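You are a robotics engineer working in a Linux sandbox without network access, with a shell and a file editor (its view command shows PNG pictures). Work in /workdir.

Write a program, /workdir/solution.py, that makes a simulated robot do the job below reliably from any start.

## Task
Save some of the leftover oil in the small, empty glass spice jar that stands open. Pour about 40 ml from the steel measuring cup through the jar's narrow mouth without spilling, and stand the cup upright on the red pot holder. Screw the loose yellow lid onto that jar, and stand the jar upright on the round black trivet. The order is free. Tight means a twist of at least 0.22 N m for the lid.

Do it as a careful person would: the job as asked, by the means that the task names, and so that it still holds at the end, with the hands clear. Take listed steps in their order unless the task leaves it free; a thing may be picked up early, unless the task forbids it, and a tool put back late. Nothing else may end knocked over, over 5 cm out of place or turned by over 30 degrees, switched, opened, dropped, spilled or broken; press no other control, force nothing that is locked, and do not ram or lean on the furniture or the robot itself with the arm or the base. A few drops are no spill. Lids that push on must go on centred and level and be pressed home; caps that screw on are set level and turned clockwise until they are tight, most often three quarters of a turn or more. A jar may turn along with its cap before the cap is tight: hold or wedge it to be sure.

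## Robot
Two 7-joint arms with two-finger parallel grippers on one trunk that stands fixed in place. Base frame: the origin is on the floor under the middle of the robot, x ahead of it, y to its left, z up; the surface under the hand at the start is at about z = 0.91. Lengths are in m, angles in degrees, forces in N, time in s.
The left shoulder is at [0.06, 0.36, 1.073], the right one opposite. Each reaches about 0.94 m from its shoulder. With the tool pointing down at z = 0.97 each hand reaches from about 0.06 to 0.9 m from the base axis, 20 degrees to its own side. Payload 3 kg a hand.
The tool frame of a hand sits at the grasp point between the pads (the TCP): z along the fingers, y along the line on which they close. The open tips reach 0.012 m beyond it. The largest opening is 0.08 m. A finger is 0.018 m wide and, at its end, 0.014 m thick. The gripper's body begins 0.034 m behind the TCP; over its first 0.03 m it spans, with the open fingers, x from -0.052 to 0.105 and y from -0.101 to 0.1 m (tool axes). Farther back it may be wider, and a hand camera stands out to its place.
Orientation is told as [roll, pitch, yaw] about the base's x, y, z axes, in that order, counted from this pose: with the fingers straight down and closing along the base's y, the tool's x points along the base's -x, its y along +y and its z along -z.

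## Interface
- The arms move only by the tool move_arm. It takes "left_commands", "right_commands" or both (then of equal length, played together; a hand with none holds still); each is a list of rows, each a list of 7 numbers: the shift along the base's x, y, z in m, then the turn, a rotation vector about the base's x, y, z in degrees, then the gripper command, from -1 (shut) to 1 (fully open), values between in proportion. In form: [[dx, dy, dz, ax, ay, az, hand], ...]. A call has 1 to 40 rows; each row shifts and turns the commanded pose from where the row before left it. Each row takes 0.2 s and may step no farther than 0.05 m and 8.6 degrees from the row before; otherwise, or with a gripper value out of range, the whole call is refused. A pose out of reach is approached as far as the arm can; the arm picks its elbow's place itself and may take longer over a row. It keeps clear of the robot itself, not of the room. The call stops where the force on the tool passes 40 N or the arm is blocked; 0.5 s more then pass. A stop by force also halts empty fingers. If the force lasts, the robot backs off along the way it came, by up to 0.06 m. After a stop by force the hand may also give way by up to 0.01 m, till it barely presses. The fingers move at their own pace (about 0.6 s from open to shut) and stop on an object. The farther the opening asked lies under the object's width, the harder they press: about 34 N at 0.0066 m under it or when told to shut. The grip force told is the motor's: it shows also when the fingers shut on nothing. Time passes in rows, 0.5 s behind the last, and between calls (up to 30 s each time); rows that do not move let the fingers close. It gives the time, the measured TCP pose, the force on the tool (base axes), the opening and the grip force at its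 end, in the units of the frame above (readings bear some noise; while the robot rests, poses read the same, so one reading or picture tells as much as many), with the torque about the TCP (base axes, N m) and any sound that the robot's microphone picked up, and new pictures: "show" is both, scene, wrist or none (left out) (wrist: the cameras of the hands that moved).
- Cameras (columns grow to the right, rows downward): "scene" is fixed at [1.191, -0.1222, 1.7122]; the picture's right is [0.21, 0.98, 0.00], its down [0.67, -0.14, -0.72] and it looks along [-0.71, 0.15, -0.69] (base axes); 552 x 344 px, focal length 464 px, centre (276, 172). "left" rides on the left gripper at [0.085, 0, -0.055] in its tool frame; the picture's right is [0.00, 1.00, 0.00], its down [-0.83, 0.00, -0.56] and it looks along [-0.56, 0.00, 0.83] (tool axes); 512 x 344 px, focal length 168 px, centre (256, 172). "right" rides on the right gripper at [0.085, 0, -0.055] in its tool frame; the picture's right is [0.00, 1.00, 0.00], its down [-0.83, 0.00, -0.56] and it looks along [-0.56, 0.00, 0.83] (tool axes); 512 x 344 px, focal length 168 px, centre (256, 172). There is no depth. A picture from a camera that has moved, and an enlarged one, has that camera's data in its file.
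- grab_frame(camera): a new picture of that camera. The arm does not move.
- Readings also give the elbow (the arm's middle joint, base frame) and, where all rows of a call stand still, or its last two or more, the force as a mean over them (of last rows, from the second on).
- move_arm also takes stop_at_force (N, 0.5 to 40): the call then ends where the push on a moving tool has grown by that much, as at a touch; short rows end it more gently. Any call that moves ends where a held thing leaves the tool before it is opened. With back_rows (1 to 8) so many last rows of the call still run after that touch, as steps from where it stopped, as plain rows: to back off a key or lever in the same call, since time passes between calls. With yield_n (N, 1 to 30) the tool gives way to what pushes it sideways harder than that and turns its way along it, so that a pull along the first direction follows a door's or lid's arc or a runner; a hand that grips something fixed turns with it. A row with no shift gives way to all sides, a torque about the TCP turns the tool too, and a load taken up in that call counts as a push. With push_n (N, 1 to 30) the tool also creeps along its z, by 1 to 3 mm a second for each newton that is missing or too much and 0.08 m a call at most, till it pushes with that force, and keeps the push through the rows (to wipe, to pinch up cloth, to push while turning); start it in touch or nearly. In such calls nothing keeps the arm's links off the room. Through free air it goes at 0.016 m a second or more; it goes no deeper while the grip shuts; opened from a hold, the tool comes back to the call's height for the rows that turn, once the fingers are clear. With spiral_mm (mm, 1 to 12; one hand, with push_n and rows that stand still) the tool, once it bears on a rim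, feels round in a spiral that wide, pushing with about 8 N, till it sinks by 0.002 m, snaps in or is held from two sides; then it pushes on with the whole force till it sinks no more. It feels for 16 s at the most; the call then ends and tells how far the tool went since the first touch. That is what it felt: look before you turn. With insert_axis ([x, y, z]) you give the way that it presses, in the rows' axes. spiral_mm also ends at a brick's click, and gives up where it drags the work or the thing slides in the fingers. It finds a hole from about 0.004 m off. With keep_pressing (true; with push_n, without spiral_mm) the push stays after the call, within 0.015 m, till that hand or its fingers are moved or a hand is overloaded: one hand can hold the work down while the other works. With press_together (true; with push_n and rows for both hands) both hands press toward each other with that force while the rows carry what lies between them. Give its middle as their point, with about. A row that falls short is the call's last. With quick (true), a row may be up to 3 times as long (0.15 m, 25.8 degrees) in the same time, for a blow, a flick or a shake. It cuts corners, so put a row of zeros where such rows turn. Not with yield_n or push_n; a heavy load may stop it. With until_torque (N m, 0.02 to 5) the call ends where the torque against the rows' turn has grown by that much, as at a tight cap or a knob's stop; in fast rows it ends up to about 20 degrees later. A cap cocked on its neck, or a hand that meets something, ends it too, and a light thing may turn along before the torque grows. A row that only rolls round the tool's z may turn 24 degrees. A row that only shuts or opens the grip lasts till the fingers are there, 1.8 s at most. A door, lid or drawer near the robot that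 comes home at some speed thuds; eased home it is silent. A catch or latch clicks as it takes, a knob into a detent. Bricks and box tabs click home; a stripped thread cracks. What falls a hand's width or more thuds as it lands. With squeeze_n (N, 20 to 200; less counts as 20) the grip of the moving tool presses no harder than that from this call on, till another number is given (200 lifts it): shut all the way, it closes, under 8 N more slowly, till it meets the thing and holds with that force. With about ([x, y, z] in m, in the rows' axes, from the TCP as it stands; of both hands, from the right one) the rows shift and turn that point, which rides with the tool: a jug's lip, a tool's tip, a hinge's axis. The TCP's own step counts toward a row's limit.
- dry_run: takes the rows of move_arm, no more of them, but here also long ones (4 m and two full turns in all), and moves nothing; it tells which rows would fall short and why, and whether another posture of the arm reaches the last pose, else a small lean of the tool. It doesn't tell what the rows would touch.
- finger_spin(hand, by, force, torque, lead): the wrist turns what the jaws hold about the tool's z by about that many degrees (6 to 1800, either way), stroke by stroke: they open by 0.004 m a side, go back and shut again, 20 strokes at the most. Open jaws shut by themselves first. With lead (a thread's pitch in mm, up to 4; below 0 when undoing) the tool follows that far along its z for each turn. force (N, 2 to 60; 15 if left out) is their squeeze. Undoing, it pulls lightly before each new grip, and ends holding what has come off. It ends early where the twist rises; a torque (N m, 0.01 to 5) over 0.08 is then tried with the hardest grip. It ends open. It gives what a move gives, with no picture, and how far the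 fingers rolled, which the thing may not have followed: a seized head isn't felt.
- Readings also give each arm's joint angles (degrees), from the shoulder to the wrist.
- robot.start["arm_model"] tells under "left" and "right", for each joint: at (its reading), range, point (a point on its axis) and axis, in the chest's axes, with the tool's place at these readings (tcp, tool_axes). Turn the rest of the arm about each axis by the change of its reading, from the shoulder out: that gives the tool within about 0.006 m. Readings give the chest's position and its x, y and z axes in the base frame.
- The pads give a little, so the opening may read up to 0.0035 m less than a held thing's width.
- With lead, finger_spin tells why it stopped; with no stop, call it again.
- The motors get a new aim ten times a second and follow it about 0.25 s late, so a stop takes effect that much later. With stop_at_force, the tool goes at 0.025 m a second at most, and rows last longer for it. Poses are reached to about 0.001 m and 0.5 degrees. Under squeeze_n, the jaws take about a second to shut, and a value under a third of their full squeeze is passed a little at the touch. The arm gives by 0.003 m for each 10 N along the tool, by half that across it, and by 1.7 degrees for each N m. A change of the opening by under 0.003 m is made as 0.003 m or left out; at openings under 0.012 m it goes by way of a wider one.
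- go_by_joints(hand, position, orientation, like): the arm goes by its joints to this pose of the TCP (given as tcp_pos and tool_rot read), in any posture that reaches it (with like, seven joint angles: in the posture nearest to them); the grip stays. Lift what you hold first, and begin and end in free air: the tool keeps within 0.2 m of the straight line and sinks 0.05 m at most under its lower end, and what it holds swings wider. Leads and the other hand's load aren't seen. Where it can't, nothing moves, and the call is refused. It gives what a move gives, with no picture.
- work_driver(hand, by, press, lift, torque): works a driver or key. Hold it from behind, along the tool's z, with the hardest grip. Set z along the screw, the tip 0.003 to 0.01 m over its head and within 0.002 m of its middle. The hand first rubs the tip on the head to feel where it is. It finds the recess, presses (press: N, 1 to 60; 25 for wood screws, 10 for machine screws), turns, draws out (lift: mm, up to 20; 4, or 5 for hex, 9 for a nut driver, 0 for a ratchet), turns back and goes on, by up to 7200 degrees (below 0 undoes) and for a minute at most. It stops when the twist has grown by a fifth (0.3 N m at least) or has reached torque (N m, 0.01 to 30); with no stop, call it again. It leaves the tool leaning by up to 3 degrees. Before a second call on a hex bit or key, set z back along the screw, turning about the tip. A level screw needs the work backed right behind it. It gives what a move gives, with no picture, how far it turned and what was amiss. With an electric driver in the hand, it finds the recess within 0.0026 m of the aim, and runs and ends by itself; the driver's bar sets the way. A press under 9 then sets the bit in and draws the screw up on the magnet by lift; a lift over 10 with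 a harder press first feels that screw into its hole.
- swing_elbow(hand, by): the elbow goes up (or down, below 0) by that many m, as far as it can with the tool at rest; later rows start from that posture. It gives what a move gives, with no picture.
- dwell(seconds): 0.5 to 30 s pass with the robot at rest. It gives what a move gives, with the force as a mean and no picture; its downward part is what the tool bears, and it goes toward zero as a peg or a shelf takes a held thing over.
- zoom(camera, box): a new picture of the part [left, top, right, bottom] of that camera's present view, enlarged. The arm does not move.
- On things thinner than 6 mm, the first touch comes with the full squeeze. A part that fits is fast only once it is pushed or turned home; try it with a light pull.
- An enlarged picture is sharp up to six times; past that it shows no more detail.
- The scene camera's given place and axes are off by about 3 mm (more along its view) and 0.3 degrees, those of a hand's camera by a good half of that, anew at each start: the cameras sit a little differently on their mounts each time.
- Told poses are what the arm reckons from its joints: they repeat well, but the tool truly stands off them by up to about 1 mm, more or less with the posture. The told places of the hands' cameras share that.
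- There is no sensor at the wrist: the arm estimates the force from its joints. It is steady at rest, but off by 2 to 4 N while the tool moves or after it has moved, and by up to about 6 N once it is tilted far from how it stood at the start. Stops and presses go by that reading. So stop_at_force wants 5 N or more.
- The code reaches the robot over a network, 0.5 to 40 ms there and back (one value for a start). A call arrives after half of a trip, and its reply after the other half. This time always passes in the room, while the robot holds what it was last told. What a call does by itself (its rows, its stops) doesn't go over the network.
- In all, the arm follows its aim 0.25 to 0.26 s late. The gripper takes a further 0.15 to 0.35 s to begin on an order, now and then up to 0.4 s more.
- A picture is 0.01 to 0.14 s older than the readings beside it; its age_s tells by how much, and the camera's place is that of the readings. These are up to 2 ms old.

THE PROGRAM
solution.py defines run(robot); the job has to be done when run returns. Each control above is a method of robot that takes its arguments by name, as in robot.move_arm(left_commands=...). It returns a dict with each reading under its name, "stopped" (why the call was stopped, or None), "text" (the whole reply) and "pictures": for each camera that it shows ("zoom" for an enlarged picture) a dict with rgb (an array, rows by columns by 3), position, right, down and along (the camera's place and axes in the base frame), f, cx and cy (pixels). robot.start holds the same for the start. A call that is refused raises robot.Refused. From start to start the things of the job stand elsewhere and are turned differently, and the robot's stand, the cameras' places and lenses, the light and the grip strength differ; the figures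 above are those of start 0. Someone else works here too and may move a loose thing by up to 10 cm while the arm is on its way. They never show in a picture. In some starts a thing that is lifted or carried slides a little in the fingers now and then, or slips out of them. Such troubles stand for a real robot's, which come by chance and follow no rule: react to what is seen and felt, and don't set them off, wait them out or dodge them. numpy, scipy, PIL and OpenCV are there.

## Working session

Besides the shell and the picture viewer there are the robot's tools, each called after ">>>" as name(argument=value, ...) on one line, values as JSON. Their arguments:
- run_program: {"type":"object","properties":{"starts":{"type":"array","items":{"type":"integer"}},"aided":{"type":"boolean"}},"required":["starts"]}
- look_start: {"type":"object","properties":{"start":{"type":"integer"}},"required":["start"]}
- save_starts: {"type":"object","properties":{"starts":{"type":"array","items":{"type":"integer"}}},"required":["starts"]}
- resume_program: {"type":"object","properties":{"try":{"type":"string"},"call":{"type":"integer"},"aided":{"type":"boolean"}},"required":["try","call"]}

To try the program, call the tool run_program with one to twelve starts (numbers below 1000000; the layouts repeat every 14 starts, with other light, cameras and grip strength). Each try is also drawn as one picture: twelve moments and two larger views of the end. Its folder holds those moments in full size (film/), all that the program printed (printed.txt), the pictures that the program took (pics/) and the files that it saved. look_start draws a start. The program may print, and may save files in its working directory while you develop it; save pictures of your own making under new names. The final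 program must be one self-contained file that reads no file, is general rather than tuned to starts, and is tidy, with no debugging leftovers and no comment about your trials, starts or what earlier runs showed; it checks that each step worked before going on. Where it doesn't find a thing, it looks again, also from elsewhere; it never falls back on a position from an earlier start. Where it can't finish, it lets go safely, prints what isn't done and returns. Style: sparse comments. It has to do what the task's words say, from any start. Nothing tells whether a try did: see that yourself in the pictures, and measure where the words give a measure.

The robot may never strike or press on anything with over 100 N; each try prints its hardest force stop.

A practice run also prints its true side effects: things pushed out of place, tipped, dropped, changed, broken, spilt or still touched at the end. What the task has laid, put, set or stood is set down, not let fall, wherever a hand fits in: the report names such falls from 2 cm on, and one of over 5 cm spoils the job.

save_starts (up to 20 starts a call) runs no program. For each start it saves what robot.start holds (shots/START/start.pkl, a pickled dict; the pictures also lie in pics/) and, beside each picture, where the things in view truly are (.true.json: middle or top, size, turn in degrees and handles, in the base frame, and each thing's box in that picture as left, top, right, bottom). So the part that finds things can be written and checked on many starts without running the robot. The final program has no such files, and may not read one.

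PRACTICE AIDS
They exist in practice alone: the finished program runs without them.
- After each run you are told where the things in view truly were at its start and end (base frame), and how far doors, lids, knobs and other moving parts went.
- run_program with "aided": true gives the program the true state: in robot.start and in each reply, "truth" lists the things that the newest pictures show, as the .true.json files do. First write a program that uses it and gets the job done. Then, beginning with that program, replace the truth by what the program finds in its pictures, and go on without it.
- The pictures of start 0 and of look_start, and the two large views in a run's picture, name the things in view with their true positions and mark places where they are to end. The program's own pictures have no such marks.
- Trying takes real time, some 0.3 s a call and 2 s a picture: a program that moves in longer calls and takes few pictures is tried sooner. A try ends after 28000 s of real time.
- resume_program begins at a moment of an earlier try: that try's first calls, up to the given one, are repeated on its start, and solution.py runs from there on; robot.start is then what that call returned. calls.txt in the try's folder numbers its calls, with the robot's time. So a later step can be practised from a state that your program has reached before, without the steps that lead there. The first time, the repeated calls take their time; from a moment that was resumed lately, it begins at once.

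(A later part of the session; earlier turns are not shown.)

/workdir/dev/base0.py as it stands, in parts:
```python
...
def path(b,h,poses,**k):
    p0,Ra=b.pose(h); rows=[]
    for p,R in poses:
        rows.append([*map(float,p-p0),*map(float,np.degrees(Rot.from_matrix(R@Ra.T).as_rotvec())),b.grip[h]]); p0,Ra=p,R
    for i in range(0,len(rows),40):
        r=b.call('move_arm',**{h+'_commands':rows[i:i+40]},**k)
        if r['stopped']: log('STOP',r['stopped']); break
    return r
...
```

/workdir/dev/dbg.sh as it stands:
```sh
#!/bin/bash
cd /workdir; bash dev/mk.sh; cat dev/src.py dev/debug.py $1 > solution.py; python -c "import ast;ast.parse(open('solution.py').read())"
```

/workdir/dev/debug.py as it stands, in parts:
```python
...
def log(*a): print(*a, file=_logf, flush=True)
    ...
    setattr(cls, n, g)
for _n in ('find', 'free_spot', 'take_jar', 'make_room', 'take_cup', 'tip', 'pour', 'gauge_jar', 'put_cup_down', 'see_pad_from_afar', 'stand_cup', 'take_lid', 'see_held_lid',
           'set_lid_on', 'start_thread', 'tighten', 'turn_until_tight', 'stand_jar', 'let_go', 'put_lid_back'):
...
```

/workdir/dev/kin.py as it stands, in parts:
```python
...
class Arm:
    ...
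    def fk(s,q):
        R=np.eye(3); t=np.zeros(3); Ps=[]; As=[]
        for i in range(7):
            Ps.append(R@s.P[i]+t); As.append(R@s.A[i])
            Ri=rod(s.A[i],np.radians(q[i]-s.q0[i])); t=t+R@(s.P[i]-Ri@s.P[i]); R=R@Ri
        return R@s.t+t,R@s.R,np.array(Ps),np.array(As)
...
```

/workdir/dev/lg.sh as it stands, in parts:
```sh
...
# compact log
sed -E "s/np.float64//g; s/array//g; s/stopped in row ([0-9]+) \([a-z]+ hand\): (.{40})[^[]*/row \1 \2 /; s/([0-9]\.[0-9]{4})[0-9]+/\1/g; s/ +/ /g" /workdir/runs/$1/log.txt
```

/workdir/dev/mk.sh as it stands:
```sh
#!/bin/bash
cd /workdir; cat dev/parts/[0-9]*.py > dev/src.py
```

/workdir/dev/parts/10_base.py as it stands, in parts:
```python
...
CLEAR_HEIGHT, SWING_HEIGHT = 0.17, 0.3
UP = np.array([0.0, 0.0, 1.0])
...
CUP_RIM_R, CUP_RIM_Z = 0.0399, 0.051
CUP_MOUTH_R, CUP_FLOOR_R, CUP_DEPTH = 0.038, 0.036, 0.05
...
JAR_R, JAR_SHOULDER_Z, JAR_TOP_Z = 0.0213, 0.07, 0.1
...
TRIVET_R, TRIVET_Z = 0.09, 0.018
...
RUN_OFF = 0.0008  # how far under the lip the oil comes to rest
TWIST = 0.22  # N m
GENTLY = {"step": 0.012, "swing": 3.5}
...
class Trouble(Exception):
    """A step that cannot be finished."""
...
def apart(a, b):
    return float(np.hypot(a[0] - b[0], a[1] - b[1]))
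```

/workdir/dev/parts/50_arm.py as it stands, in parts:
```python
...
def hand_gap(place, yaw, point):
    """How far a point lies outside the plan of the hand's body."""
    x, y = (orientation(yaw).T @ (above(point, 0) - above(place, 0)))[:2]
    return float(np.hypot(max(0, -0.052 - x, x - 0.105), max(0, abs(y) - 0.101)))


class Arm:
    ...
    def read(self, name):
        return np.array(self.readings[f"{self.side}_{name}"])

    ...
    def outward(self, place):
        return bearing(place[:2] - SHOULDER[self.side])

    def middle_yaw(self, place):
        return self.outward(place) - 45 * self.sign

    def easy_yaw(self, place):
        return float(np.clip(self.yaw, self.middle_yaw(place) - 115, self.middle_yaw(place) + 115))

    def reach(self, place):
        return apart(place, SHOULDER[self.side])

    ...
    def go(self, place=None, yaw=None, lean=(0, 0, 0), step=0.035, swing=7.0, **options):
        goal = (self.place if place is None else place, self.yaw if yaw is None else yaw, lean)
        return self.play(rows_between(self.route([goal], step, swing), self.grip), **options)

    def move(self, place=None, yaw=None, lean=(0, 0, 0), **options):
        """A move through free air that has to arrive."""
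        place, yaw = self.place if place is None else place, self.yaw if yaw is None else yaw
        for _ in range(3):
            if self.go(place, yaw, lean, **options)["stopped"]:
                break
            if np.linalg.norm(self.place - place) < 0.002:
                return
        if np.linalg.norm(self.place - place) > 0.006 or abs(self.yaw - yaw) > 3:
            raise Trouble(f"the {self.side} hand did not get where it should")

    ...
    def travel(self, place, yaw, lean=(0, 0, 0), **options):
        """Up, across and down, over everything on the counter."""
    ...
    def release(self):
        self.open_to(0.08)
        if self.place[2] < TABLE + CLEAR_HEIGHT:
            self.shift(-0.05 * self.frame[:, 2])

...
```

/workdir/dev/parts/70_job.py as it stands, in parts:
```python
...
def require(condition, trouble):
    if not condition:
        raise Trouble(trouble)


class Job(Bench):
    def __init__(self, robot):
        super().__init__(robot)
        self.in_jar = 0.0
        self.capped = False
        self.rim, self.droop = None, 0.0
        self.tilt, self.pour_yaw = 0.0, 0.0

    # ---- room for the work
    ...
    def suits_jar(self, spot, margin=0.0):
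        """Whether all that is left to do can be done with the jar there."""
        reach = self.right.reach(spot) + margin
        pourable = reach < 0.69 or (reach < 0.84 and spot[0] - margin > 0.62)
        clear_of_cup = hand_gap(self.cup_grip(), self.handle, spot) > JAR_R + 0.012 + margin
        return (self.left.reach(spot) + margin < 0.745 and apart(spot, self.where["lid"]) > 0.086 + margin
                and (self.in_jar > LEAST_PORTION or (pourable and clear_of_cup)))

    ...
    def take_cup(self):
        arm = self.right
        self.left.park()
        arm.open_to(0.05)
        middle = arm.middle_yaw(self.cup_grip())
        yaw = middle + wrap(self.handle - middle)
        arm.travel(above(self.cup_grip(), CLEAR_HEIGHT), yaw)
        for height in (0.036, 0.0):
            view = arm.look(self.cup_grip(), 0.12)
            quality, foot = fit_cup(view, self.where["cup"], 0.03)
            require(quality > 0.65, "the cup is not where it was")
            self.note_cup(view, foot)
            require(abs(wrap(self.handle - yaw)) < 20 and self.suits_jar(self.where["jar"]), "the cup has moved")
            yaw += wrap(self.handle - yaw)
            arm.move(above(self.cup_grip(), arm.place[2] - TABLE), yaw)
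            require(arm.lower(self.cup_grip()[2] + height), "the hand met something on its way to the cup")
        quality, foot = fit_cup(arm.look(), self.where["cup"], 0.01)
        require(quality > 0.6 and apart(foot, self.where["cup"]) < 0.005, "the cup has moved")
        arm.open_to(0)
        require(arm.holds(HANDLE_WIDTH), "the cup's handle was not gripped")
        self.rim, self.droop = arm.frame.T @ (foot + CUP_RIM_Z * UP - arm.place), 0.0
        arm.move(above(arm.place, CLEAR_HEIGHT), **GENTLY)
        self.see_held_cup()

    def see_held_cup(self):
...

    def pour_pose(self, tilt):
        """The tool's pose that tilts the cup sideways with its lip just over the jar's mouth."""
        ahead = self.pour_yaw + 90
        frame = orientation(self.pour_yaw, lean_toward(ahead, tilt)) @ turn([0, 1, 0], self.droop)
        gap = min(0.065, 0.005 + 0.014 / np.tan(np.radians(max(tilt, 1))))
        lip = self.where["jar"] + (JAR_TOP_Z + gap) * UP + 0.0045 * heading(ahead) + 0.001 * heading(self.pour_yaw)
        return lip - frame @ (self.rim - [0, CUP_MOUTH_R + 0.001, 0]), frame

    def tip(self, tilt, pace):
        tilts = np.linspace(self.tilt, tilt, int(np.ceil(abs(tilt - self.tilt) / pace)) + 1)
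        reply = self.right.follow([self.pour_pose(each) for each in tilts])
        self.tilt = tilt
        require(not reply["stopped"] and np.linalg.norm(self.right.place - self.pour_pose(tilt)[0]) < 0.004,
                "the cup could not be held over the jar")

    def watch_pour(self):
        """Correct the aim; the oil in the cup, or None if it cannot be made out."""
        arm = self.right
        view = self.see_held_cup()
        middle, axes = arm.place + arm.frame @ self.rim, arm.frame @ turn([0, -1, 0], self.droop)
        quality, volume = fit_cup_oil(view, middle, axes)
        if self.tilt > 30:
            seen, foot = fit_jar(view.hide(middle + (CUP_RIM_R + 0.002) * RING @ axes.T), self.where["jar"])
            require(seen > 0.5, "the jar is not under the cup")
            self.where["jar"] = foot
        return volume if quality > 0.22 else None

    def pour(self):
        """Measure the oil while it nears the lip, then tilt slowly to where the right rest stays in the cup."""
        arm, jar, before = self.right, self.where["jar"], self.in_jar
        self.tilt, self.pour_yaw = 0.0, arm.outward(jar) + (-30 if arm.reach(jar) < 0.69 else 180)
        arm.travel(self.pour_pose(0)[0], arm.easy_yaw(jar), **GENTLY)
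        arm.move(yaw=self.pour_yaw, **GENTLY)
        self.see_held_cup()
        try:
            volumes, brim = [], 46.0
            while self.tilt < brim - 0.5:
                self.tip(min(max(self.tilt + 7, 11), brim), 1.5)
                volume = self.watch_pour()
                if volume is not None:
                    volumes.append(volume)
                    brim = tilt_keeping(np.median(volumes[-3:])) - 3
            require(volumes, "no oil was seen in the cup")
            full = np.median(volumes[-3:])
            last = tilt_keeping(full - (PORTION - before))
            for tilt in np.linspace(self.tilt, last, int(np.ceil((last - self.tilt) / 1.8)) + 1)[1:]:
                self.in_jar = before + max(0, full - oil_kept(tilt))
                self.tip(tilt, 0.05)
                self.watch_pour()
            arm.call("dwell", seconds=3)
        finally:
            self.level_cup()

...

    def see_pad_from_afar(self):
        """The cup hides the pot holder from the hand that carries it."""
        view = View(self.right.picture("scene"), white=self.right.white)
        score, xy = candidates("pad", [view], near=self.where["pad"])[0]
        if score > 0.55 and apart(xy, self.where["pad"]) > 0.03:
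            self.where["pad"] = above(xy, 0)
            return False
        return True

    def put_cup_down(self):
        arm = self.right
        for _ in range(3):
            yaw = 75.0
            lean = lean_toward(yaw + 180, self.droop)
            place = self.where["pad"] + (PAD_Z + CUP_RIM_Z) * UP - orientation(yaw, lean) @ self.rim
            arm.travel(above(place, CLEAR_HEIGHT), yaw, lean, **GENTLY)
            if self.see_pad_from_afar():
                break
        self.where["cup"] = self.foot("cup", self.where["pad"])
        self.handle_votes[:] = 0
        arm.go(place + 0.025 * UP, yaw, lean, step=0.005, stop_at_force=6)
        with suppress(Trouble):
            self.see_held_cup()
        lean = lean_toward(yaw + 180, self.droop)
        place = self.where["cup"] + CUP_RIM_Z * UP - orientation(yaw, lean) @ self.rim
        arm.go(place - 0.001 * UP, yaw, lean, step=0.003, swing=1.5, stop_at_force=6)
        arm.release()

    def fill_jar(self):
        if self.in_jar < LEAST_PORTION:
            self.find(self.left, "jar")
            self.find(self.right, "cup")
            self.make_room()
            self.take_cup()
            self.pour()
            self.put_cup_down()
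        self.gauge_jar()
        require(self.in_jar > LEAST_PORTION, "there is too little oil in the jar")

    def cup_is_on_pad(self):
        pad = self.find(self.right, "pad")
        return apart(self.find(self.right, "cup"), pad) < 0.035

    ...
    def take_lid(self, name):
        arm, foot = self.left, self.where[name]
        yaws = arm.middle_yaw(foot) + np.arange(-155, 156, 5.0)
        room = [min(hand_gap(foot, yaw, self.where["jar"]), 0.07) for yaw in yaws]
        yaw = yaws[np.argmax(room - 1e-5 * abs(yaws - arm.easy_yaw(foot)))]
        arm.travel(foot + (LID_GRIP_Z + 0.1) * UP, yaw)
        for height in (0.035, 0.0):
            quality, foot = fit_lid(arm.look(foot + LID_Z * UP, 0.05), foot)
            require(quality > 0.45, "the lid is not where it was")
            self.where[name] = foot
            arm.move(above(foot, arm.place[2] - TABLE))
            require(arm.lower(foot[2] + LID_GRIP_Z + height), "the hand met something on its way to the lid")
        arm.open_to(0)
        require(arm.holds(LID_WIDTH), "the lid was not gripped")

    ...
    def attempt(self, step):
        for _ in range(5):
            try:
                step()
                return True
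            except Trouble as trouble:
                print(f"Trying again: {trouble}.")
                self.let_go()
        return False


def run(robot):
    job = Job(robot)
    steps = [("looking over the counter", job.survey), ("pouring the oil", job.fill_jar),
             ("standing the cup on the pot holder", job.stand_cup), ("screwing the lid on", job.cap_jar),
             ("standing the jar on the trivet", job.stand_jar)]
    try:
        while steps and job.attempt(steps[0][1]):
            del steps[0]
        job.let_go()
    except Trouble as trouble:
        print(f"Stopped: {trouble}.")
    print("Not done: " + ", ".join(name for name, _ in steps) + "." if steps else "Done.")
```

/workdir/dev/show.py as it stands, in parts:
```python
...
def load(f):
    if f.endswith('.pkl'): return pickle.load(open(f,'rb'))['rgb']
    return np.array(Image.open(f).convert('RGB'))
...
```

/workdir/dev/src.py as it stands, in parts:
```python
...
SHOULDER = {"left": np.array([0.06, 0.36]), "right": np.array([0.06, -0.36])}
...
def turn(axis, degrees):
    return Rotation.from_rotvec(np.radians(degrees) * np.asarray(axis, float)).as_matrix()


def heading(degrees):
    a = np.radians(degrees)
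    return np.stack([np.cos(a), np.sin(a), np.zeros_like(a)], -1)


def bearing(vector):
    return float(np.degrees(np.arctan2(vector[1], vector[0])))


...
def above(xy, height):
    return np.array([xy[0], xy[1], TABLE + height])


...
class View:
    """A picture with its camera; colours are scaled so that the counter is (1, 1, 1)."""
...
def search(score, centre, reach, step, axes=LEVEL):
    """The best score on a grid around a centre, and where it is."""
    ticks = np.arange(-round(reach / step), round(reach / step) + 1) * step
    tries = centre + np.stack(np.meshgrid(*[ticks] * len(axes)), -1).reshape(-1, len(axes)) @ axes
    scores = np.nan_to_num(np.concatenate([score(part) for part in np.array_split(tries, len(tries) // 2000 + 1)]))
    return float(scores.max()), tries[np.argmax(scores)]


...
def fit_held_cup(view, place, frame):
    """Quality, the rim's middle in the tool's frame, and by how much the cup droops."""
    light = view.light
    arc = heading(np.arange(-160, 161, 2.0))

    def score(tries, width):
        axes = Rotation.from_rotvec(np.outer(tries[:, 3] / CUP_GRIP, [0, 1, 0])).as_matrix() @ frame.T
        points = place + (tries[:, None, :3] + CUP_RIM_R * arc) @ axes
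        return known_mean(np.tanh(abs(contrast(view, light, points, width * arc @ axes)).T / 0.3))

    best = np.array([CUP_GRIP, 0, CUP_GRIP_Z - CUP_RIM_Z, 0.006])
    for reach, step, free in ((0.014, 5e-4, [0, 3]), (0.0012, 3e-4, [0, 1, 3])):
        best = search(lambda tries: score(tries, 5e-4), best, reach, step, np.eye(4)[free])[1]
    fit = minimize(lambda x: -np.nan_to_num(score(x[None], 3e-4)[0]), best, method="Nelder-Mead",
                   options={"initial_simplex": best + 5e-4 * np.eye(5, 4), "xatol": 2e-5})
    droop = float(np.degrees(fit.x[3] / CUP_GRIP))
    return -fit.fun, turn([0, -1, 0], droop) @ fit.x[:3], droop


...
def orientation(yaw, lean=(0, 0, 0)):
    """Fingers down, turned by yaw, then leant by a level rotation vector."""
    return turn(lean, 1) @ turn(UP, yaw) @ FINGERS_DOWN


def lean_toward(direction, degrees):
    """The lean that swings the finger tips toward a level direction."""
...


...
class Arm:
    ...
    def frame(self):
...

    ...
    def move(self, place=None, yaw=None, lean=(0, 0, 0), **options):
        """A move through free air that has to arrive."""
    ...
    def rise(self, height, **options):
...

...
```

```bash
cd /workdir; cat dev/kin.py dev/kpour.py; for d in runs/029_* runs/030_*; do echo -n "$d g="; grep -m1 "right open_to \[0.0\]" $d/log.txt | sed -E 's/.* g ([0-9.]+) .*/\1/' | tr '\n' ' '; grep fit_held_cup $d/log.txt | sed -E 's/.*, ([-0-9.]+)\)$/\1/' | xargs printf "%.0f "; echo; done
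```

```text
import pickle,numpy as np
from scipy.spatial.transform import Rotation as Rot
R0=np.diag([-1.,1.,-1.])
def rot(axis,deg):
    a=np.array(axis,float); return Rot.from_rotvec(a/np.linalg.norm(a)*np.radians(deg)).as_matrix()
def rpy(r,p,y): return Rot.from_euler('xyz',[r,p,y],degrees=True).as_matrix()@R0
S=pickle.load(open('/workdir/shots/0/start.pkl','rb'))
def rod(a,t):
    K=np.array([[0,-a[2],a[1]],[a[2],0,-a[0]],[-a[1],a[0],0]]); return np.eye(3)+np.sin(t)*K+(1-np.cos(t))*K@K
class Arm:
    def __init__(s,h):
        m=S['arm_model'][h]; s.q0=np.array(m['at']); s.lim=np.array(m['range']); s.P=np.array(m['point'])+[0,0,1.073]; s.A=np.array(m['axis']); s.A/=np.linalg.norm(s.A,axis=1)[:,None]
        s.t=np.array(m['tcp'])+[0,0,1.073]; s.R=np.array(m['tool_axes']).T
    def fk(s,q):
        R=np.eye(3); t=np.zeros(3); Ps=[]; As=[]
        for i in range(7):
            Ps.append(R@s.P[i]+t); As.append(R@s.A[i])
            Ri=rod(s.A[i],np.radians(q[i]-s.q0[i])); t=t+R@(s.P[i]-Ri@s.P[i]); R=R@Ri
        return R@s.t+t,R@s.R,np.array(Ps),np.array(As)
    def ik(s,p,R,q,it=60,k=0.3):
        q=np.array(q,float); mid=s.lim.mean(1); half=(s.lim[:,1]-s.lim[:,0])/2
        for n in range(it):
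            pp,RR,Ps,As=s.fk(q); e=np.r_[p-pp,Rot.from_matrix(R@RR.T).as_rotvec()*0.3]
            J=np.vstack([np.cross(As,pp-Ps).T,As.T*0.3]); Ji=J.T@np.linalg.inv(J@J.T+1e-5*np.eye(6))
            x=(q-mid)/half; g=-k*x**5*(n<it-5)
            dq=np.degrees(Ji@e+(np.eye(7)-Ji@J)@g); dq*=min(1,15/max(abs(dq).max(),1e-9)); q=np.clip(q+dq,s.lim[:,0],s.lim[:,1])
        return q,np.linalg.norm(e)
    def margin(s,q): return min((q-s.lim[:,0]).min(),(s.lim[:,1]-q).min())
    def track(s,q,poses,k=0.05):
        worst=999;err=0
        for p,R in poses:
            q,e=s.ik(p,R,q,it=12,k=k); worst=min(worst,s.margin(q)); err=max(err,e)
        return q,worst,err
def line(p0,R0_,p1,R1,n=20):
    rv=Rot.from_matrix(R1@R0_.T).as_rotvec()
    return [(np.array(p0)+(np.array(p1)-p0)*t,Rot.from_rotvec(rv*t).as_matrix()@R0_) for t in np.linspace(0,1,n)[1:]]
if __name__=='__main__':
    np.set_printoptions(precision=2,suppress=True,linewidth=150)
    a=Arm('right')
    for g in ([0.56,0.06,1.05],[0.56,0.15,1.05],[0.62,0.1,1.05],[0.5,0.1,1.05]):
      for beta in (0,70,90,110):
        u=np.array([np.cos(np.radians(beta)),np.sin(np.radians(beta)),0]); g=np.array(g)
        p1=g-0.15*u+[0,0,0.1]
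        P=line(a.t,a.R,p1,rpy(0,0,beta))+line(p1,rpy(0,0,beta),g-0.1*u,rpy(0,-90,beta))+line(g-0.1*u,rpy(0,-90,beta),g,rpy(0,-90,beta),5)
        q,w,e=a.track(a.q0,P); Ps=a.fk(q)[2]
        print(g,beta,np.round(q),round(w),round(e,4),'wrist',Ps[4],'elbow',Ps[3])
import sys; sys.path.insert(0,'dev')
from kin import Arm as K, line, rpy
from src import *
np.set_printoptions(precision=2,suppress=True,linewidth=170)
a=K('right')
for s in (-1,1):
 dls=(-90,-60,-30,30,45,60,75,90)
 print('s',s,dls)
 for jar in ([0.386,0.151],[0.439,-0.032],[0.525,0.224],[0.57,0.06],[0.629,0.0],[0.683,0.045],[0.68,0.15],[0.62,-0.1]):
    al=bearing(np.array(jar)-SHOULDER['right'])
    out=[]
    for dl in dls:
        far=al+dl; yaw=far+90*s
        if yaw-al<-125: yaw+=360
        d=-heading(far); R0=orientation(yaw); lip=np.array([0.065,0,-0.002])+0.039*(R0.T@d)
        def pp(phi):
            R=orientation(yaw,lean_toward(far,phi)); return above(jar,0.1+min(0.06,0.005+0.014/np.tan(np.radians(max(phi,1)))))-R@lip,R
        if apart(pp(0)[0],SHOULDER['right'])>0.775: out.append('       far       '); continue
        P=[(a.t+(pp(0)[0]-a.t)*t,orientation(yaw*t)) for t in np.linspace(0,1,10)]
        q,w,e=a.track(a.q0,P); w=999; sp=0
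        for p in range(0,88,7):
            q2,w2,e2=a.track(q,[pp(p)]); sp=max(sp,abs(q2-q).max()/7); q=q2; w=min(w,w2); e=max(e,e2)
            if e>0.004: break
        out.append(f'   fail at {p:2d}    ' if e>0.004 else f'm{w:2.0f} v{sp:3.1f} {q[4]:4.0f} {q[5]:3.0f}')
    print(f'{jar[0]:.2f} {jar[1]:5.2f}','|'.join(out))
runs/029_start103 g=22.9 1 2 1 0 1 1 1 1 1 2 2 2 2 2 3 2 3 2 2 3 2 2 3 2 3 
runs/029_start104 g=27.3 0 2 2 2 3 3 3 3 3 3 4 3 4 4 5 5 4 4 4 4 4 4 4 
runs/029_start105 g=24.1 5 6 7 8 7 6 8 7 7 7 8 8 13 10 13 13 13 13 13 13 13 13 13 
runs/029_start106 g=33.1 4 7 8 7 7 8 8 7 8 8 7 8 8 8 8 8 8 8 8 8 8 8 13 
runs/029_start107 g=35.7 -0 0 1 0 0 0 1 1 1 0 1 1 1 1 1 0 2 2 1 1 1 2 1 
runs/029_start108 g=28.1 -0 0 1 0 0 2 1 2 1 2 2 2 2 2 2 2 2 2 2 2 2 2 7 
runs/029_start109 g=32.8 -0 -0 0 -0 0 0 0 -0 0 1 1 1 1 1 1 1 1 1 1 1 1 1 7 
runs/029_start110 g=26.4 1 1 2 1 3 2 4 3 3 4 3 3 3 3 3 3 3 5 3 3 5 3 4 
runs/029_start111 g=31.2 -1 0 0 -0 0 -0 0 1 1 1 1 1 1 1 1 1 1 1 1 1 1 2 1 
runs/029_start112 g=22.1 -1 11 12 11 10 12 13 13 17 17 17 18 18 18 18 18 18 18 18 14 18 17 20 
runs/029_start113 g=38.4 -1 0 1 0 1 0 0 0 1 1 1 0 0 -0 1 0 0 0 0 0 0 0 0 5 
runs/029_start114 g=30.9 1 1 0 -0 -0 2 1 1 2 1 0 0 0 0 1 0 1 1 0 1 1 1 1 5 
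runs/030_start26 g=28.0 -0 1 -0 -1 -1 -0 -0 1 2 -0 -0 0 2 2 2 2 2 2 3 2 2 2 2 3 2 2 2 3 3 3 3 
runs/030_start27 g=43.4 -1 0 0 1 0 1 1 2 2 2 2 2 2 2 3 2 2 2 3 3 3 2 3 3 3 3 3 3 2 
runs/030_start28 g=33.2 0 0 0 1 -5 -10 -11 3 3 3 3 3 1 1 3 1 2 3 3 3 1 3 3 3 3 2 3 3 2 3 2 
runs/030_start29 g=36.8 -1 -0 0 1 -0 4 4 3 3 3 4 3 3 3 2 4 4 3 4 3 3 4 5 1 12 2 2 1 1 1 4 4 7 
runs/030_start30 g=37.7 0 0 1 1 1 1 2 2 3 2 2 2 2 2 2 2 2 2 2 3 2 2 
runs/030_start31 g=25.9 -1 19 21 8 5 8 7 8 7 8 8 13 11 11 12 12 11 11 13 12 12 12 13 12 13 13 17 
runs/030_start32 g=35.0 -0 2 2 2 3 3 8 2 1 1 2 2 2 2 2 2 1 2 2 3 2 2 2 3 3 3 3 3 1 2 8 
runs/030_start33 g=26.5 1 2 2 1 2 2 7 
runs/030_start34 g=20.4 6 7 5 5 5 8 8 12 12 11 13 13 13 13 13 13 13 13 13 13 14 14 13 14 14 14 14 14 14 14 
runs/030_start35 g=40.8 0 0 0 0 -6 0 -9 5 3 3 4 4 4 5 4 4 4 4 4 5 5 3 4 4 4 4 4 4 4 4 
```

```bash
cd /workdir; cat > dev/kpour2.py <<'E'
import sys; sys.path.insert(0,'dev')
from kin import Arm as K
from src import *
np.set_printoptions(precision=3,suppress=True,linewidth=170)
a=K('right')
print(a.lim.T); t,R,P,A=a.fk(a.q0)
print('P',P); print('wrist in tool',R.T@(P[4]-t),R.T@(P[5]-t),R.T@(P[6]-t))
W=R.T@(P[5]-t); S=P[1]
for e in (0,20,40,50,60,70,80): 
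    q=a.q0.copy(); q[3]=e; print(e,np.linalg.norm(a.fk(q)[2][5]-S).round(3),end='; ')
print()
def pose(jar,yaw,tilt,droop,high):
    ahead=yaw+90; frame=orientation(yaw,lean_toward(ahead,tilt))@turn([0,1,0],droop)
    gap=0.09 if high else min(0.065,0.005+0.014/np.tan(np.radians(max(tilt,1))))
    lip=above(jar,0.1+gap)+0.0045*heading(ahead); rim=turn([0,-1,0],droop)@np.array([0.054,0,-0.002])
    return lip-frame@(rim-[0,0.039,0]),frame
def wd(p): return np.linalg.norm(p[0]+p[1]@W-S)
if __name__=='__main__':
  jar=np.array([0.581,0.05]); o=bearing(jar-SHOULDER['right'])
  print('start17 limit', wd(pose(jar,o-30,0,14.1,False)), 'start31', [wd(pose(np.array([.6061,.0081]),bearing(np.array([.6061,.0081])-SHOULDER['right'])-30,t,19.3,False)).round(3) for t in (0,11)])
  for r in (0.55,0.6,0.65,0.69,0.75,0.8,0.84):
    jar=SHOULDER['right']+r*heading(35.)[:2]
    for dl in (-75,-60,-45,-30,180,200):
        print(r,dl,[ (round(max(wd(pose(jar,35+dl,t,d,t<33)) for t in range(0,85,4)),3)) for d in (0,10,20)],end=' | ')
    print()
E
python dev/kpour2.py | sed 's/np.float64//g; s/[()]//g'
```

```text
[[-164.  -99. -164.    6. -164.  -33. -209.]
 [ 164.   99.  164.  174.  164.  179.  119.]]
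P [[ 0.06  -0.36   1.073]
 [ 0.06  -0.36   1.073]
 [-0.03  -0.373  1.375]
 [ 0.045 -0.347  1.399]
 [ 0.404 -0.227  1.504]
 [ 0.404 -0.227  1.504]
 [ 0.487 -0.201  1.397]]
wrist in tool [ 0.084 -0.027 -0.207] [ 0.084 -0.027 -0.207] [ 0.  -0.  -0.1]
0 0.7; 20 0.718; 40 0.715; 50 0.705; 60 0.69; 70 0.669; 80 0.644; 
start17 limit 0.725871264836961 start31 [0.739, 0.72]
0.55 -75 [0.605, 0.618, 0.63] | 0.55 -60 [0.597, 0.618, 0.638] | 0.55 -45 [0.589, 0.617, 0.644] | 0.55 -30 [0.582, 0.615, 0.648] | 0.55 180 [0.625, 0.595, 0.562] | 0.55 200 [0.628, 0.6, 0.57] | 
0.6 -75 [0.652, 0.664, 0.676] | 0.6 -60 [0.644, 0.664, 0.685] | 0.6 -45 [0.635, 0.663, 0.691] | 0.6 -30 [0.628, 0.661, 0.694] | 0.6 180 [0.671, 0.641, 0.607] | 0.6 200 [0.675, 0.646, 0.615] | 
0.65 -75 [0.699, 0.711, 0.723] | 0.65 -60 [0.69, 0.711, 0.731] | 0.65 -45 [0.682, 0.71, 0.738] | 0.65 -30 [0.674, 0.708, 0.741] | 0.65 180 [0.718, 0.687, 0.653] | 0.65 200 [0.722, 0.693, 0.661] | 
0.69 -75 [0.737, 0.749, 0.761] | 0.69 -60 [0.728, 0.749, 0.769] | 0.69 -45 [0.72, 0.748, 0.775] | 0.69 -30 [0.712, 0.746, 0.779] | 0.69 180 [0.756, 0.725, 0.69] | 0.69 200 [0.76, 0.731, 0.699] | 
0.75 -75 [0.794, 0.806, 0.818] | 0.75 -60 [0.785, 0.806, 0.826] | 0.75 -45 [0.777, 0.805, 0.832] | 0.75 -30 [0.769, 0.803, 0.836] | 0.75 180 [0.814, 0.782, 0.747] | 0.75 200 [0.817, 0.787, 0.755] | 
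0.8 -75 [0.842, 0.853, 0.865] | 0.8 -60 [0.833, 0.854, 0.874] | 0.8 -45 [0.825, 0.852, 0.88] | 0.8 -30 [0.817, 0.85, 0.884] | 0.8 180 [0.862, 0.829, 0.794] | 0.8 200 [0.865, 0.835, 0.802] | 
0.84 -75 [0.88, 0.892, 0.904] | 0.84 -60 [0.872, 0.892, 0.912] | 0.84 -45 [0.863, 0.891, 0.919] | 0.84 -30 [0.855, 0.889, 0.922] | 0.84 180 [0.9, 0.868, 0.832] | 0.84 200 [0.904, 0.873, 0.84] | 
```

```bash
cd /workdir; cat > dev/kpour2.py <<'E'
import sys; sys.path.insert(0,'dev')
from kin import Arm as K
from src import *
np.set_printoptions(precision=3,suppress=True,linewidth=170)
a=K('right'); S=np.array([0.06,-0.36,1.073])
def pose(jar,yaw,tilt,droop,high):
    ahead=yaw+90; frame=orientation(yaw,lean_toward(ahead,tilt))@turn([0,1,0],droop)
    gap=0.09 if high else min(0.065,0.005+0.014/np.tan(np.radians(max(tilt,1))))
    lip=above(jar,0.1+gap)+0.0045*heading(ahead); rim=turn([0,-1,0],droop)@np.array([0.054,0,-0.002])
    return lip-frame@(rim-[0,0.039,0]),frame
def wd(p):
    z=p[1][:,2]; W=p[0]-0.207*z; u=S-W; u-=z*(u@z); return np.linalg.norm(W+0.088*u/np.linalg.norm(u)-S)
if __name__=='__main__':
  jar=np.array([0.581,0.05]); o=bearing(jar-SHOULDER['right'])
  print('start17 limit', wd(pose(jar,o-30,0,14.1,False)), 'start31', [wd(pose(np.array([.6061,.0081]),bearing(np.array([.6061,.0081])-SHOULDER['right'])-30,t,19.3,False)).round(3) for t in (0,11)])
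  for r in (0.55,0.6,0.65,0.69,0.75,0.8,0.84):
    jar=SHOULDER['right']+r*heading(35.)[:2]
    for dl in (-75,-60,-45,-30,-15,0,180,200):
        print(dl,*[ '%.0f'%(1e3*max(wd(pose(jar,35+dl,t,d,t<33)) for t in range(0,85,4))) for d in (0,10,20)],end=' | ')
    print(r)
E
python dev/kpour2.py | sed 's/np.float64//g; s/[()]//g'
```

```text
start17 limit 0.7233506665787524 start31 [0.736, 0.717]
-75 569 581 593 | -60 576 597 617 | -45 579 607 634 | -30 579 613 645 | -15 575 612 648 | 0 567 606 644 | 180 471 432 393 | 200 488 453 419 | 0.55
-75 615 627 639 | -60 622 643 663 | -45 626 653 680 | -30 625 659 691 | -15 621 658 695 | 0 613 652 690 | 180 515 476 438 | 200 532 497 463 | 0.6
-75 661 673 685 | -60 669 689 709 | -45 672 700 727 | -30 672 706 738 | -15 668 705 742 | 0 659 699 737 | 180 560 521 483 | 200 578 542 508 | 0.65
-75 699 711 722 | -60 706 727 747 | -45 710 738 765 | -30 710 743 776 | -15 705 743 779 | 0 697 736 775 | 180 596 558 520 | 200 614 579 545 | 0.69
-75 756 767 779 | -60 763 784 804 | -45 767 795 822 | -30 767 800 833 | -15 762 800 836 | 0 754 793 832 | 180 652 613 576 | 200 670 635 601 | 0.75
-75 803 815 826 | -60 811 831 851 | -45 815 843 870 | -30 814 848 881 | -15 810 847 884 | 0 801 841 879 | 180 699 660 623 | 200 717 682 648 | 0.8
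-75 842 853 864 | -60 849 870 889 | -45 853 881 908 | -30 853 886 920 | -15 848 886 923 | 0 840 879 918 | 180 737 698 662 | 200 755 720 686 | 0.84
```

```bash
cd /workdir; python - <<'E'
import sys; sys.path.insert(0,'dev')
from kpour2 import *
for r in (0.65,0.69):
  jar=SHOULDER['right']+r*heading(35.)[:2]
  for dl in (-30,-45,-60):
    for d in (0,10,20):
        print(r,dl,d,[int(1e3*wd(pose(jar,35+dl,t,d,t<33))) for t in (0,11,18,25,32,39,46,53,60,70,80)])
E
grep -h -A3 ">> tip \[np.float64(7" runs/029_start1{06,07,11,14}/log.txt runs/028_start17/log.txt | grep look | cut -c1-140 | tail -12
```

```text
0.65 -30 0 [671, 652, 639, 627, 615, 586, 575, 567, 559, 551, 545]
0.65 -30 10 [705, 685, 673, 661, 648, 619, 609, 600, 593, 584, 579]
0.65 -30 20 [738, 719, 707, 695, 683, 655, 645, 636, 629, 621, 616]
0.65 -45 0 [672, 644, 627, 609, 593, 560, 546, 533, 523, 511, 503]
0.65 -45 10 [700, 672, 655, 637, 621, 587, 573, 560, 550, 537, 529]
0.65 -45 20 [727, 700, 683, 667, 651, 618, 604, 592, 581, 569, 561]
0.65 -60 0 [668, 634, 613, 592, 571, 536, 519, 505, 493, 480, 471]
0.65 -60 10 [689, 655, 634, 613, 592, 556, 539, 524, 511, 496, 486]
0.65 -60 20 [709, 676, 656, 635, 616, 580, 563, 548, 535, 520, 510]
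0.69 -30 0 [709, 689, 677, 664, 652, 624, 614, 605, 598, 589, 584]
0.69 -30 10 [743, 723, 710, 698, 686, 658, 648, 639, 631, 622, 617]
0.69 -30 20 [776, 756, 744, 732, 721, 693, 683, 675, 667, 659, 654]
0.69 -45 0 [709, 682, 664, 647, 630, 598, 585, 572, 562, 550, 542]
0.69 -45 10 [737, 710, 692, 675, 658, 626, 612, 599, 588, 576, 567]
0.69 -45 20 [765, 738, 721, 704, 688, 657, 643, 630, 619, 607, 599]
0.69 -60 0 [706, 672, 650, 629, 609, 575, 558, 544, 532, 519, 510]
0.69 -60 10 [726, 693, 671, 650, 630, 595, 578, 563, 550, 536, 525]
0.69 -60 20 [746, 714, 693, 673, 653, 619, 602, 587, 574, 559, 548]
[032] t=248 look right see_held_cup at [0.615  0.0666 1.055 ] yaw 14 q [  1  30  27  97  66  65 -26] elb [ 0.28 -0.32  1.31] {}
[031] t=251 look right see_held_cup at [0.6521 0.0333 1.0561] yaw 5 q [-10  30  39 100  66  52 -27] elb [ 0.28 -0.35  1.31] {}
[028] t=218 look right see_held_cup at [ 0.489  -0.0036  1.056 ] yaw 12 q [ 50   3 -27 130  83  70 -40] elb [ 0.15 -0.31  1.38] {}
[031] t=272 look right see_held_cup at [0.6337 0.0764 1.0551] yaw 18 q [ 26  34  -4  85  75  82 -24] elb [ 0.29 -0.26  1.29] {'cup': [0.618,
```

```bash
cd /workdir; python - <<'E'
def sub(p, old, new):
    s=open(p).read(); assert s.count(old)==1,(p,old,s.count(old)); open(p,'w').write(s.replace(old,new))
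def between(p,a,b,new):
    s=open(p).read(); i=s.index(a); j=s.index(b,i); open(p,'w').write(s[:i]+new+s[j:])
J='dev/parts/70_job.py'
sub(J,"        self.tilt, self.pour_yaw = 0.0, 0.0\n","        self.tilt, self.pour_yaw, self.aimed = 0.0, 0.0, False\n")
between(J,"    def pour_pose(","    def tip(",'''    def pour_pose(self, tilt):
        """The tool's pose that tilts the cup sideways; once the jar is in sight, with the lip just over its mouth."""
        jar, behind = self.where["jar"], self.pour_yaw + 90
        frame = orientation(self.pour_yaw, lean_toward(behind, tilt)) @ turn([0, 1, 0], self.droop)
        gap = 0.005 + 0.014 / np.tan(np.radians(max(tilt, 10) if self.aimed else 10))
        drawn_in = 0.002 * max(0, SIGHT_TILT - tilt) * heading(self.right.outward(jar))
        lip = jar + (JAR_TOP_Z + gap) * UP + 0.0045 * heading(behind) + 0.001 * heading(self.pour_yaw) - drawn_in
        return lip - frame @ (self.rim - [0, CUP_MOUTH_R + 0.001, 0]), frame

''')
sub(J,'''        require(not reply["stopped"] and np.linalg.norm(self.right.place - self.pour_pose(tilt)[0]) < 0.004,
                "the cup could not be held over the jar")''','''        miss = np.linalg.norm(self.right.place - self.pour_pose(tilt)[0])
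        require(not reply["stopped"] and miss < (0.004 if self.aimed else 0.015), "the cup could not be held over the jar")''')
sub(J,"        if self.tilt > 30:\n","        if self.tilt > SIGHT_TILT:\n")
sub(J,'''            require(seen > 0.5, "the jar is not under the cup")
            self.where["jar"] = foot
''','''            require(seen > 0.5, "the jar is not under the cup")
            self.where["jar"], self.aimed = foot, True
''')
sub(J,'''        self.tilt, self.pour_yaw = 0.0, arm.outward(jar) + (-30 if arm.reach(jar) < 0.69 else 180)
''','''        self.tilt, self.aimed = 0.0, False
        self.pour_yaw = arm.outward(jar) + (-30 if arm.reach(jar) < NEAR_POUR else 180)
''')
sub(J,"pourable = reach < 0.69 or (reach < 0.84 and spot[0] - margin > 0.62)","pourable = reach < NEAR_POUR or (reach < FAR_POUR and spot[0] - margin > 0.62)")
sub(J,'''            require(volumes, "no oil was seen in the cup")
''','''            require(volumes, "no oil was seen in the cup")
            require(self.aimed, "the cup is too full to be aimed")
''')
between(J,"    def see_pad_from_afar(","    def fill_jar(",'''    def put_cup_down(self):
        arm, foot = self.right, self.foot("cup", self.where["pad"])

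        def pose(height):
            lean = lean_toward(REST_YAW + 180, self.droop)
            return foot + (CUP_RIM_Z + height) * UP - orientation(REST_YAW, lean) @ self.rim, REST_YAW, lean

        arm.travel(*pose(0.12), **GENTLY)
        self.where["cup"] = foot
        self.handle_votes[:] = 0
        for height, step in ((0.025, 0.005), (-0.001, 0.003)):
            with suppress(Trouble):
                self.see_held_cup()
            arm.go(*pose(height), step=step, swing=1.5, stop_at_force=6)
        arm.release()

''')
sub(J,"pad) < 0.035","pad) < 0.05")
sub(J,'''        yaws = arm.middle_yaw(foot) + np.arange(-155, 156, 5.0)
        room = [min(hand_gap(foot, yaw, self.where["jar"]), 0.07) for yaw in yaws]
        yaw = yaws[np.argmax(room - 1e-5 * abs(yaws - arm.easy_yaw(foot)))]
''','''
        def room(yaw):
            fingers = [apart(foot + y * heading(yaw + 90), self.where["trivet"]) - TRIVET_R for y in (-0.054, 0.054)]
            return np.clip(min(hand_gap(foot, yaw, self.where["jar"]) - JAR_R, *fingers), 0, 0.05)

        yaws = arm.middle_yaw(foot) + np.arange(-155, 156, 5.0)
        yaw = max(yaws, key=lambda yaw: room(yaw) - 1e-5 * abs(yaw - arm.easy_yaw(foot)))
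''')
sub(J,"        for _ in range(5):\n            try:","        for _ in range(8):\n            try:")
sub(J,'''             ("standing the jar on the trivet", job.stand_jar)]''','''             ("standing the jar on the trivet", job.stand_jar), ("the last check of the cup", job.stand_cup)]''')
B='dev/parts/10_base.py'
sub(B,'''TWIST = 0.22''','''SIGHT_TILT = 30.0  # from here on the hand's camera sees the jar past the cup's lip
NEAR_POUR, FAR_POUR = 0.68, 0.82  # the jar's reach with the handle pointing away from the robot, and toward it
REST_YAW = 75.0
TWIST = 0.22''')
A='dev/parts/50_arm.py'
sub(A,'''            if self.go(place, yaw, lean, **options)["stopped"]:
                break
''','''            stopped = self.go(place, yaw, lean, **options)["stopped"]
            if stopped:
                raise Trouble(stopped.split(";")[0])
''')
F='dev/parts/40_fits.py'
sub(F,"CUP_GRIP_Z - CUP_RIM_Z, 0.006])","CUP_GRIP_Z - CUP_RIM_Z, 0.011])")
sub(F,"((0.014, 5e-4, [0, 3])","((0.019, 5e-4, [0, 3])")
E
sed -i "s/'see_pad_from_afar', //" dev/debug.py; bash dev/dbg.sh dev/p_perturb.py; cat dev/theld.py | head -30
```

```text
import sys; sys.path.insert(0,'dev')
from ov import *
def TV(f):
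    v,d=LV(f); v.position=d['mount']; v.axes=CAMERA_AXES; return v,d
if __name__=='__main__':
  for s in sys.argv[1:]:
    print(s)
    for f in sorted(glob.glob(f'runs/{s}/*_r_*.pkl'))[:20]:
        if re.search('inspect|reach|guess',f): continue
        v,d=TV(f); t0=time.time(); q,c,A=fit_held_cup(v); up=A.T@d['frame'][2]; t1=time.time()
        qo,V=fit_cup_oil(v,c,A,up); droop=np.degrees(np.arcsin(A[2,0]))
        w,_=LV(f); w.hide(d['place']+(c+(CUP_RIM_R+.002)*RING@A.T)@d['frame'].T)
        jar=above(truth(st(f))['jar'],0); qj,foot=fit_jar(w,jar+[.002,.003,0]); false=max(fit_jar(w,jar+0.03*u)[0] for u in heading(np.arange(0,360,90.)))
        print(f[-14:-4],f'tilt {np.degrees(np.arccos(-up[2])):5.1f} q {q:.2f}',(A.T@c)*1e3,f'droop {droop:.1f} oil q {qo:.2f} V {V:.1f}',f'{t1-t0:.2f} jar {qj:.2f} {false:.2f}',(foot-jar)[:2]*1e3)Traceback (most recent call last):
  File "<stdin>", line 79, in <module>
  File "<stdin>", line 2, in sub
AssertionError: ('dev/parts/40_fits.py', 'CUP_GRIP_Z - CUP_RIM_Z, 0.006])', 0)
```

```bash
cd /workdir; grep -n "0.006\]\|0.014, 5e-4" dev/parts/*.py; sed -i 's/CUP_GRIP_Z - CUP_RIM_Z, 0.006\])/CUP_GRIP_Z - CUP_RIM_Z, 0.011])/; s/((0.014, 5e-4, \[0, 3\])/((0.019, 5e-4, [0, 3])/' dev/parts/*.py; grep -n "0.011\]\|0.019, 5e-4" dev/parts/*.py; bash dev/dbg.sh dev/p_perturb.py
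cat > dev/theld2.py <<'E'
import sys,glob,pickle,re; sys.path.insert(0,'dev')
from src import *
def LV(f):
    d=pickle.load(open(f,'rb')); return View(d,white=d['white']),d
worst=[]
for r in sys.argv[1:]:
    L=open(r+'/log.txt').read()
    for f in sorted(glob.glob(r+'/*r_see_held_cup.pkl'))[::3]:
        n=f.split('/')[-1][:3]; m=re.search(r'\[%s\].*\n\s+fit_held_cup.*, ([-\d.]+)\)\n'%n,L)
        if not m: continue
        v,d=LV(f); q,rim,droop=fit_held_cup(v,d['place'],d['frame'])
        worst.append((abs(droop-float(m.group(1))),f,round(q,2),round(droop,1),m.group(1)[:5]))
worst.sort(reverse=True); print(len(worst)); print(*worst[:8],sep='\n'); print(sorted(w[2] for w in worst)[:10])
E
python dev/theld2.py runs/028_* runs/029_*
```

```text
dev/parts/45_oil.py:13:    best = np.array([CUP_GRIP, 0, CUP_GRIP_Z - CUP_RIM_Z, 0.006])
dev/parts/45_oil.py:14:    for reach, step, free in ((0.014, 5e-4, [0, 3]), (0.0012, 3e-4, [0, 1, 3])):
dev/parts/50_arm.py:175:        eased = [float(self.read("width")) + 0.006] if self.grip < 0 < opening else []
dev/parts/45_oil.py:13:    best = np.array([CUP_GRIP, 0, CUP_GRIP_Z - CUP_RIM_Z, 0.011])
dev/parts/45_oil.py:14:    for reach, step, free in ((0.019, 5e-4, [0, 3]), (0.0012, 3e-4, [0, 1, 3])):
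185
(1.2256862191861728e-13, 'runs/028_start21/006_r_see_held_cup.pkl', np.float64(0.9), 5.5, '5.450')
(3.108624468950438e-14, 'runs/029_start103/032_r_see_held_cup.pkl', np.float64(0.85), 1.8, '1.766')
(3.064215547965432e-14, 'runs/029_start104/019_r_see_held_cup.pkl', np.float64(0.87), 3.1, '3.122')
(2.842170943040401e-14, 'runs/028_start17/016_r_see_held_cup.pkl', np.float64(0.7), 17.0, '16.95')
(2.708944180085382e-14, 'runs/029_start104/022_r_see_held_cup.pkl', np.float64(0.9), 3.7, '3.698')
(2.0872192862952943e-14, 'runs/029_start110/013_r_see_held_cup.pkl', np.float64(0.89), 1.5, '1.454')
(1.5987211554602254e-14, 'runs/029_start105/020_r_see_held_cup.pkl', np.float64(0.88), 7.3, '7.282')
(1.509903313490213e-14, 'runs/028_start22/012_r_see_held_cup.pkl', np.float64(0.8), 4.1, '4.091')
[np.float64(0.7), np.float64(0.71), np.float64(0.72), np.float64(0.73), np.float64(0.73), np.float64(0.73), np.float64(0.73), np.float64(0.73), np.float64(0.74), np.float64(0.74)]
```

```bash
cd /workdir; python - <<'E'
import sys; sys.path.insert(0,'dev')
from kpour2 import *
def pose2(jar,yaw,tilt,droop,aimed,low):
    ahead=yaw+90; frame=orientation(yaw,lean_toward(ahead,tilt))@turn([0,1,0],droop)
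    gap=0.005+0.014/np.tan(np.radians(max(tilt,low) if aimed else low))
    lip=above(jar,0.1+gap)+0.0045*heading(ahead)-0.002*max(0,30-tilt)*heading(35.); rim=turn([0,-1,0],droop)@np.array([0.054,0,-0.002])
    return lip-frame@(rim-[0,0.039,0]),frame
for r,dl in ((0.68,-30),(0.68,-36),(0.82,180)):
  jar=SHOULDER['right']+r*heading(35.)[:2]
  for low in (10,8.5):
    for d in (0,10,20):
        print(r,dl,low,d,[int(1e3*wd(pose2(jar,35+dl,t,d,t>33,low))) for t in (0,11,18,25,32,39,46,53,60,70,80)])
E
```

```text
0.68 -30 10 0 [641, 642, 643, 644, 641, 615, 604, 596, 588, 580, 574]
0.68 -30 10 10 [675, 676, 677, 677, 675, 648, 638, 629, 621, 613, 608]
0.68 -30 10 20 [708, 709, 711, 712, 710, 684, 674, 665, 658, 649, 644]
0.68 -30 8.5 0 [647, 647, 648, 648, 646, 615, 604, 596, 588, 580, 574]
0.68 -30 8.5 10 [680, 681, 682, 682, 679, 648, 638, 629, 621, 613, 608]
0.68 -30 8.5 20 [713, 714, 715, 716, 714, 684, 674, 665, 658, 649, 644]
0.68 -36 10 0 [642, 640, 638, 637, 632, 604, 592, 582, 573, 563, 556]
0.68 -36 10 10 [673, 671, 670, 668, 664, 635, 623, 613, 604, 594, 587]
0.68 -36 10 20 [704, 703, 702, 701, 697, 669, 658, 647, 638, 629, 622]
0.68 -36 8.5 0 [647, 645, 643, 642, 637, 604, 592, 582, 573, 563, 556]
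0.68 -36 8.5 10 [679, 676, 675, 673, 668, 635, 623, 613, 604, 594, 587]
0.68 -36 8.5 20 [709, 708, 706, 705, 701, 669, 658, 647, 638, 629, 622]
0.82 180 10 0 [659, 679, 692, 705, 714, 699, 699, 699, 700, 702, 704]
0.82 180 10 10 [620, 641, 654, 667, 676, 661, 661, 661, 662, 664, 666]
0.82 180 10 20 [583, 604, 617, 630, 639, 625, 625, 626, 626, 628, 630]
0.82 180 8.5 0 [664, 684, 697, 710, 719, 699, 699, 699, 700, 702, 704]
0.82 180 8.5 10 [625, 646, 658, 671, 680, 661, 661, 661, 662, 664, 666]
0.82 180 8.5 20 [588, 609, 622, 634, 643, 625, 625, 626, 626, 628, 630]
```

```bash
cd /workdir; python - <<'E'
def sub(p, old, new):
    s=open(p).read(); assert s.count(old)==1,(p,old,s.count(old)); open(p,'w').write(s.replace(old,new))
J='dev/parts/70_job.py'
sub(J,"max(tilt, 10) if self.aimed else 10","max(tilt, 8.5) if self.aimed else 8.5")
sub(J,"arm.move(above(arm.place, CLEAR_HEIGHT), **GENTLY)\n        self.see_held_cup()","arm.rise(0.2, **GENTLY)\n        self.see_held_cup()")
sub('dev/parts/10_base.py',"0.68, 0.82","0.68, 0.81")
E
bash dev/dbg.sh dev/p_perturb.py
```

```text
(no output)
```

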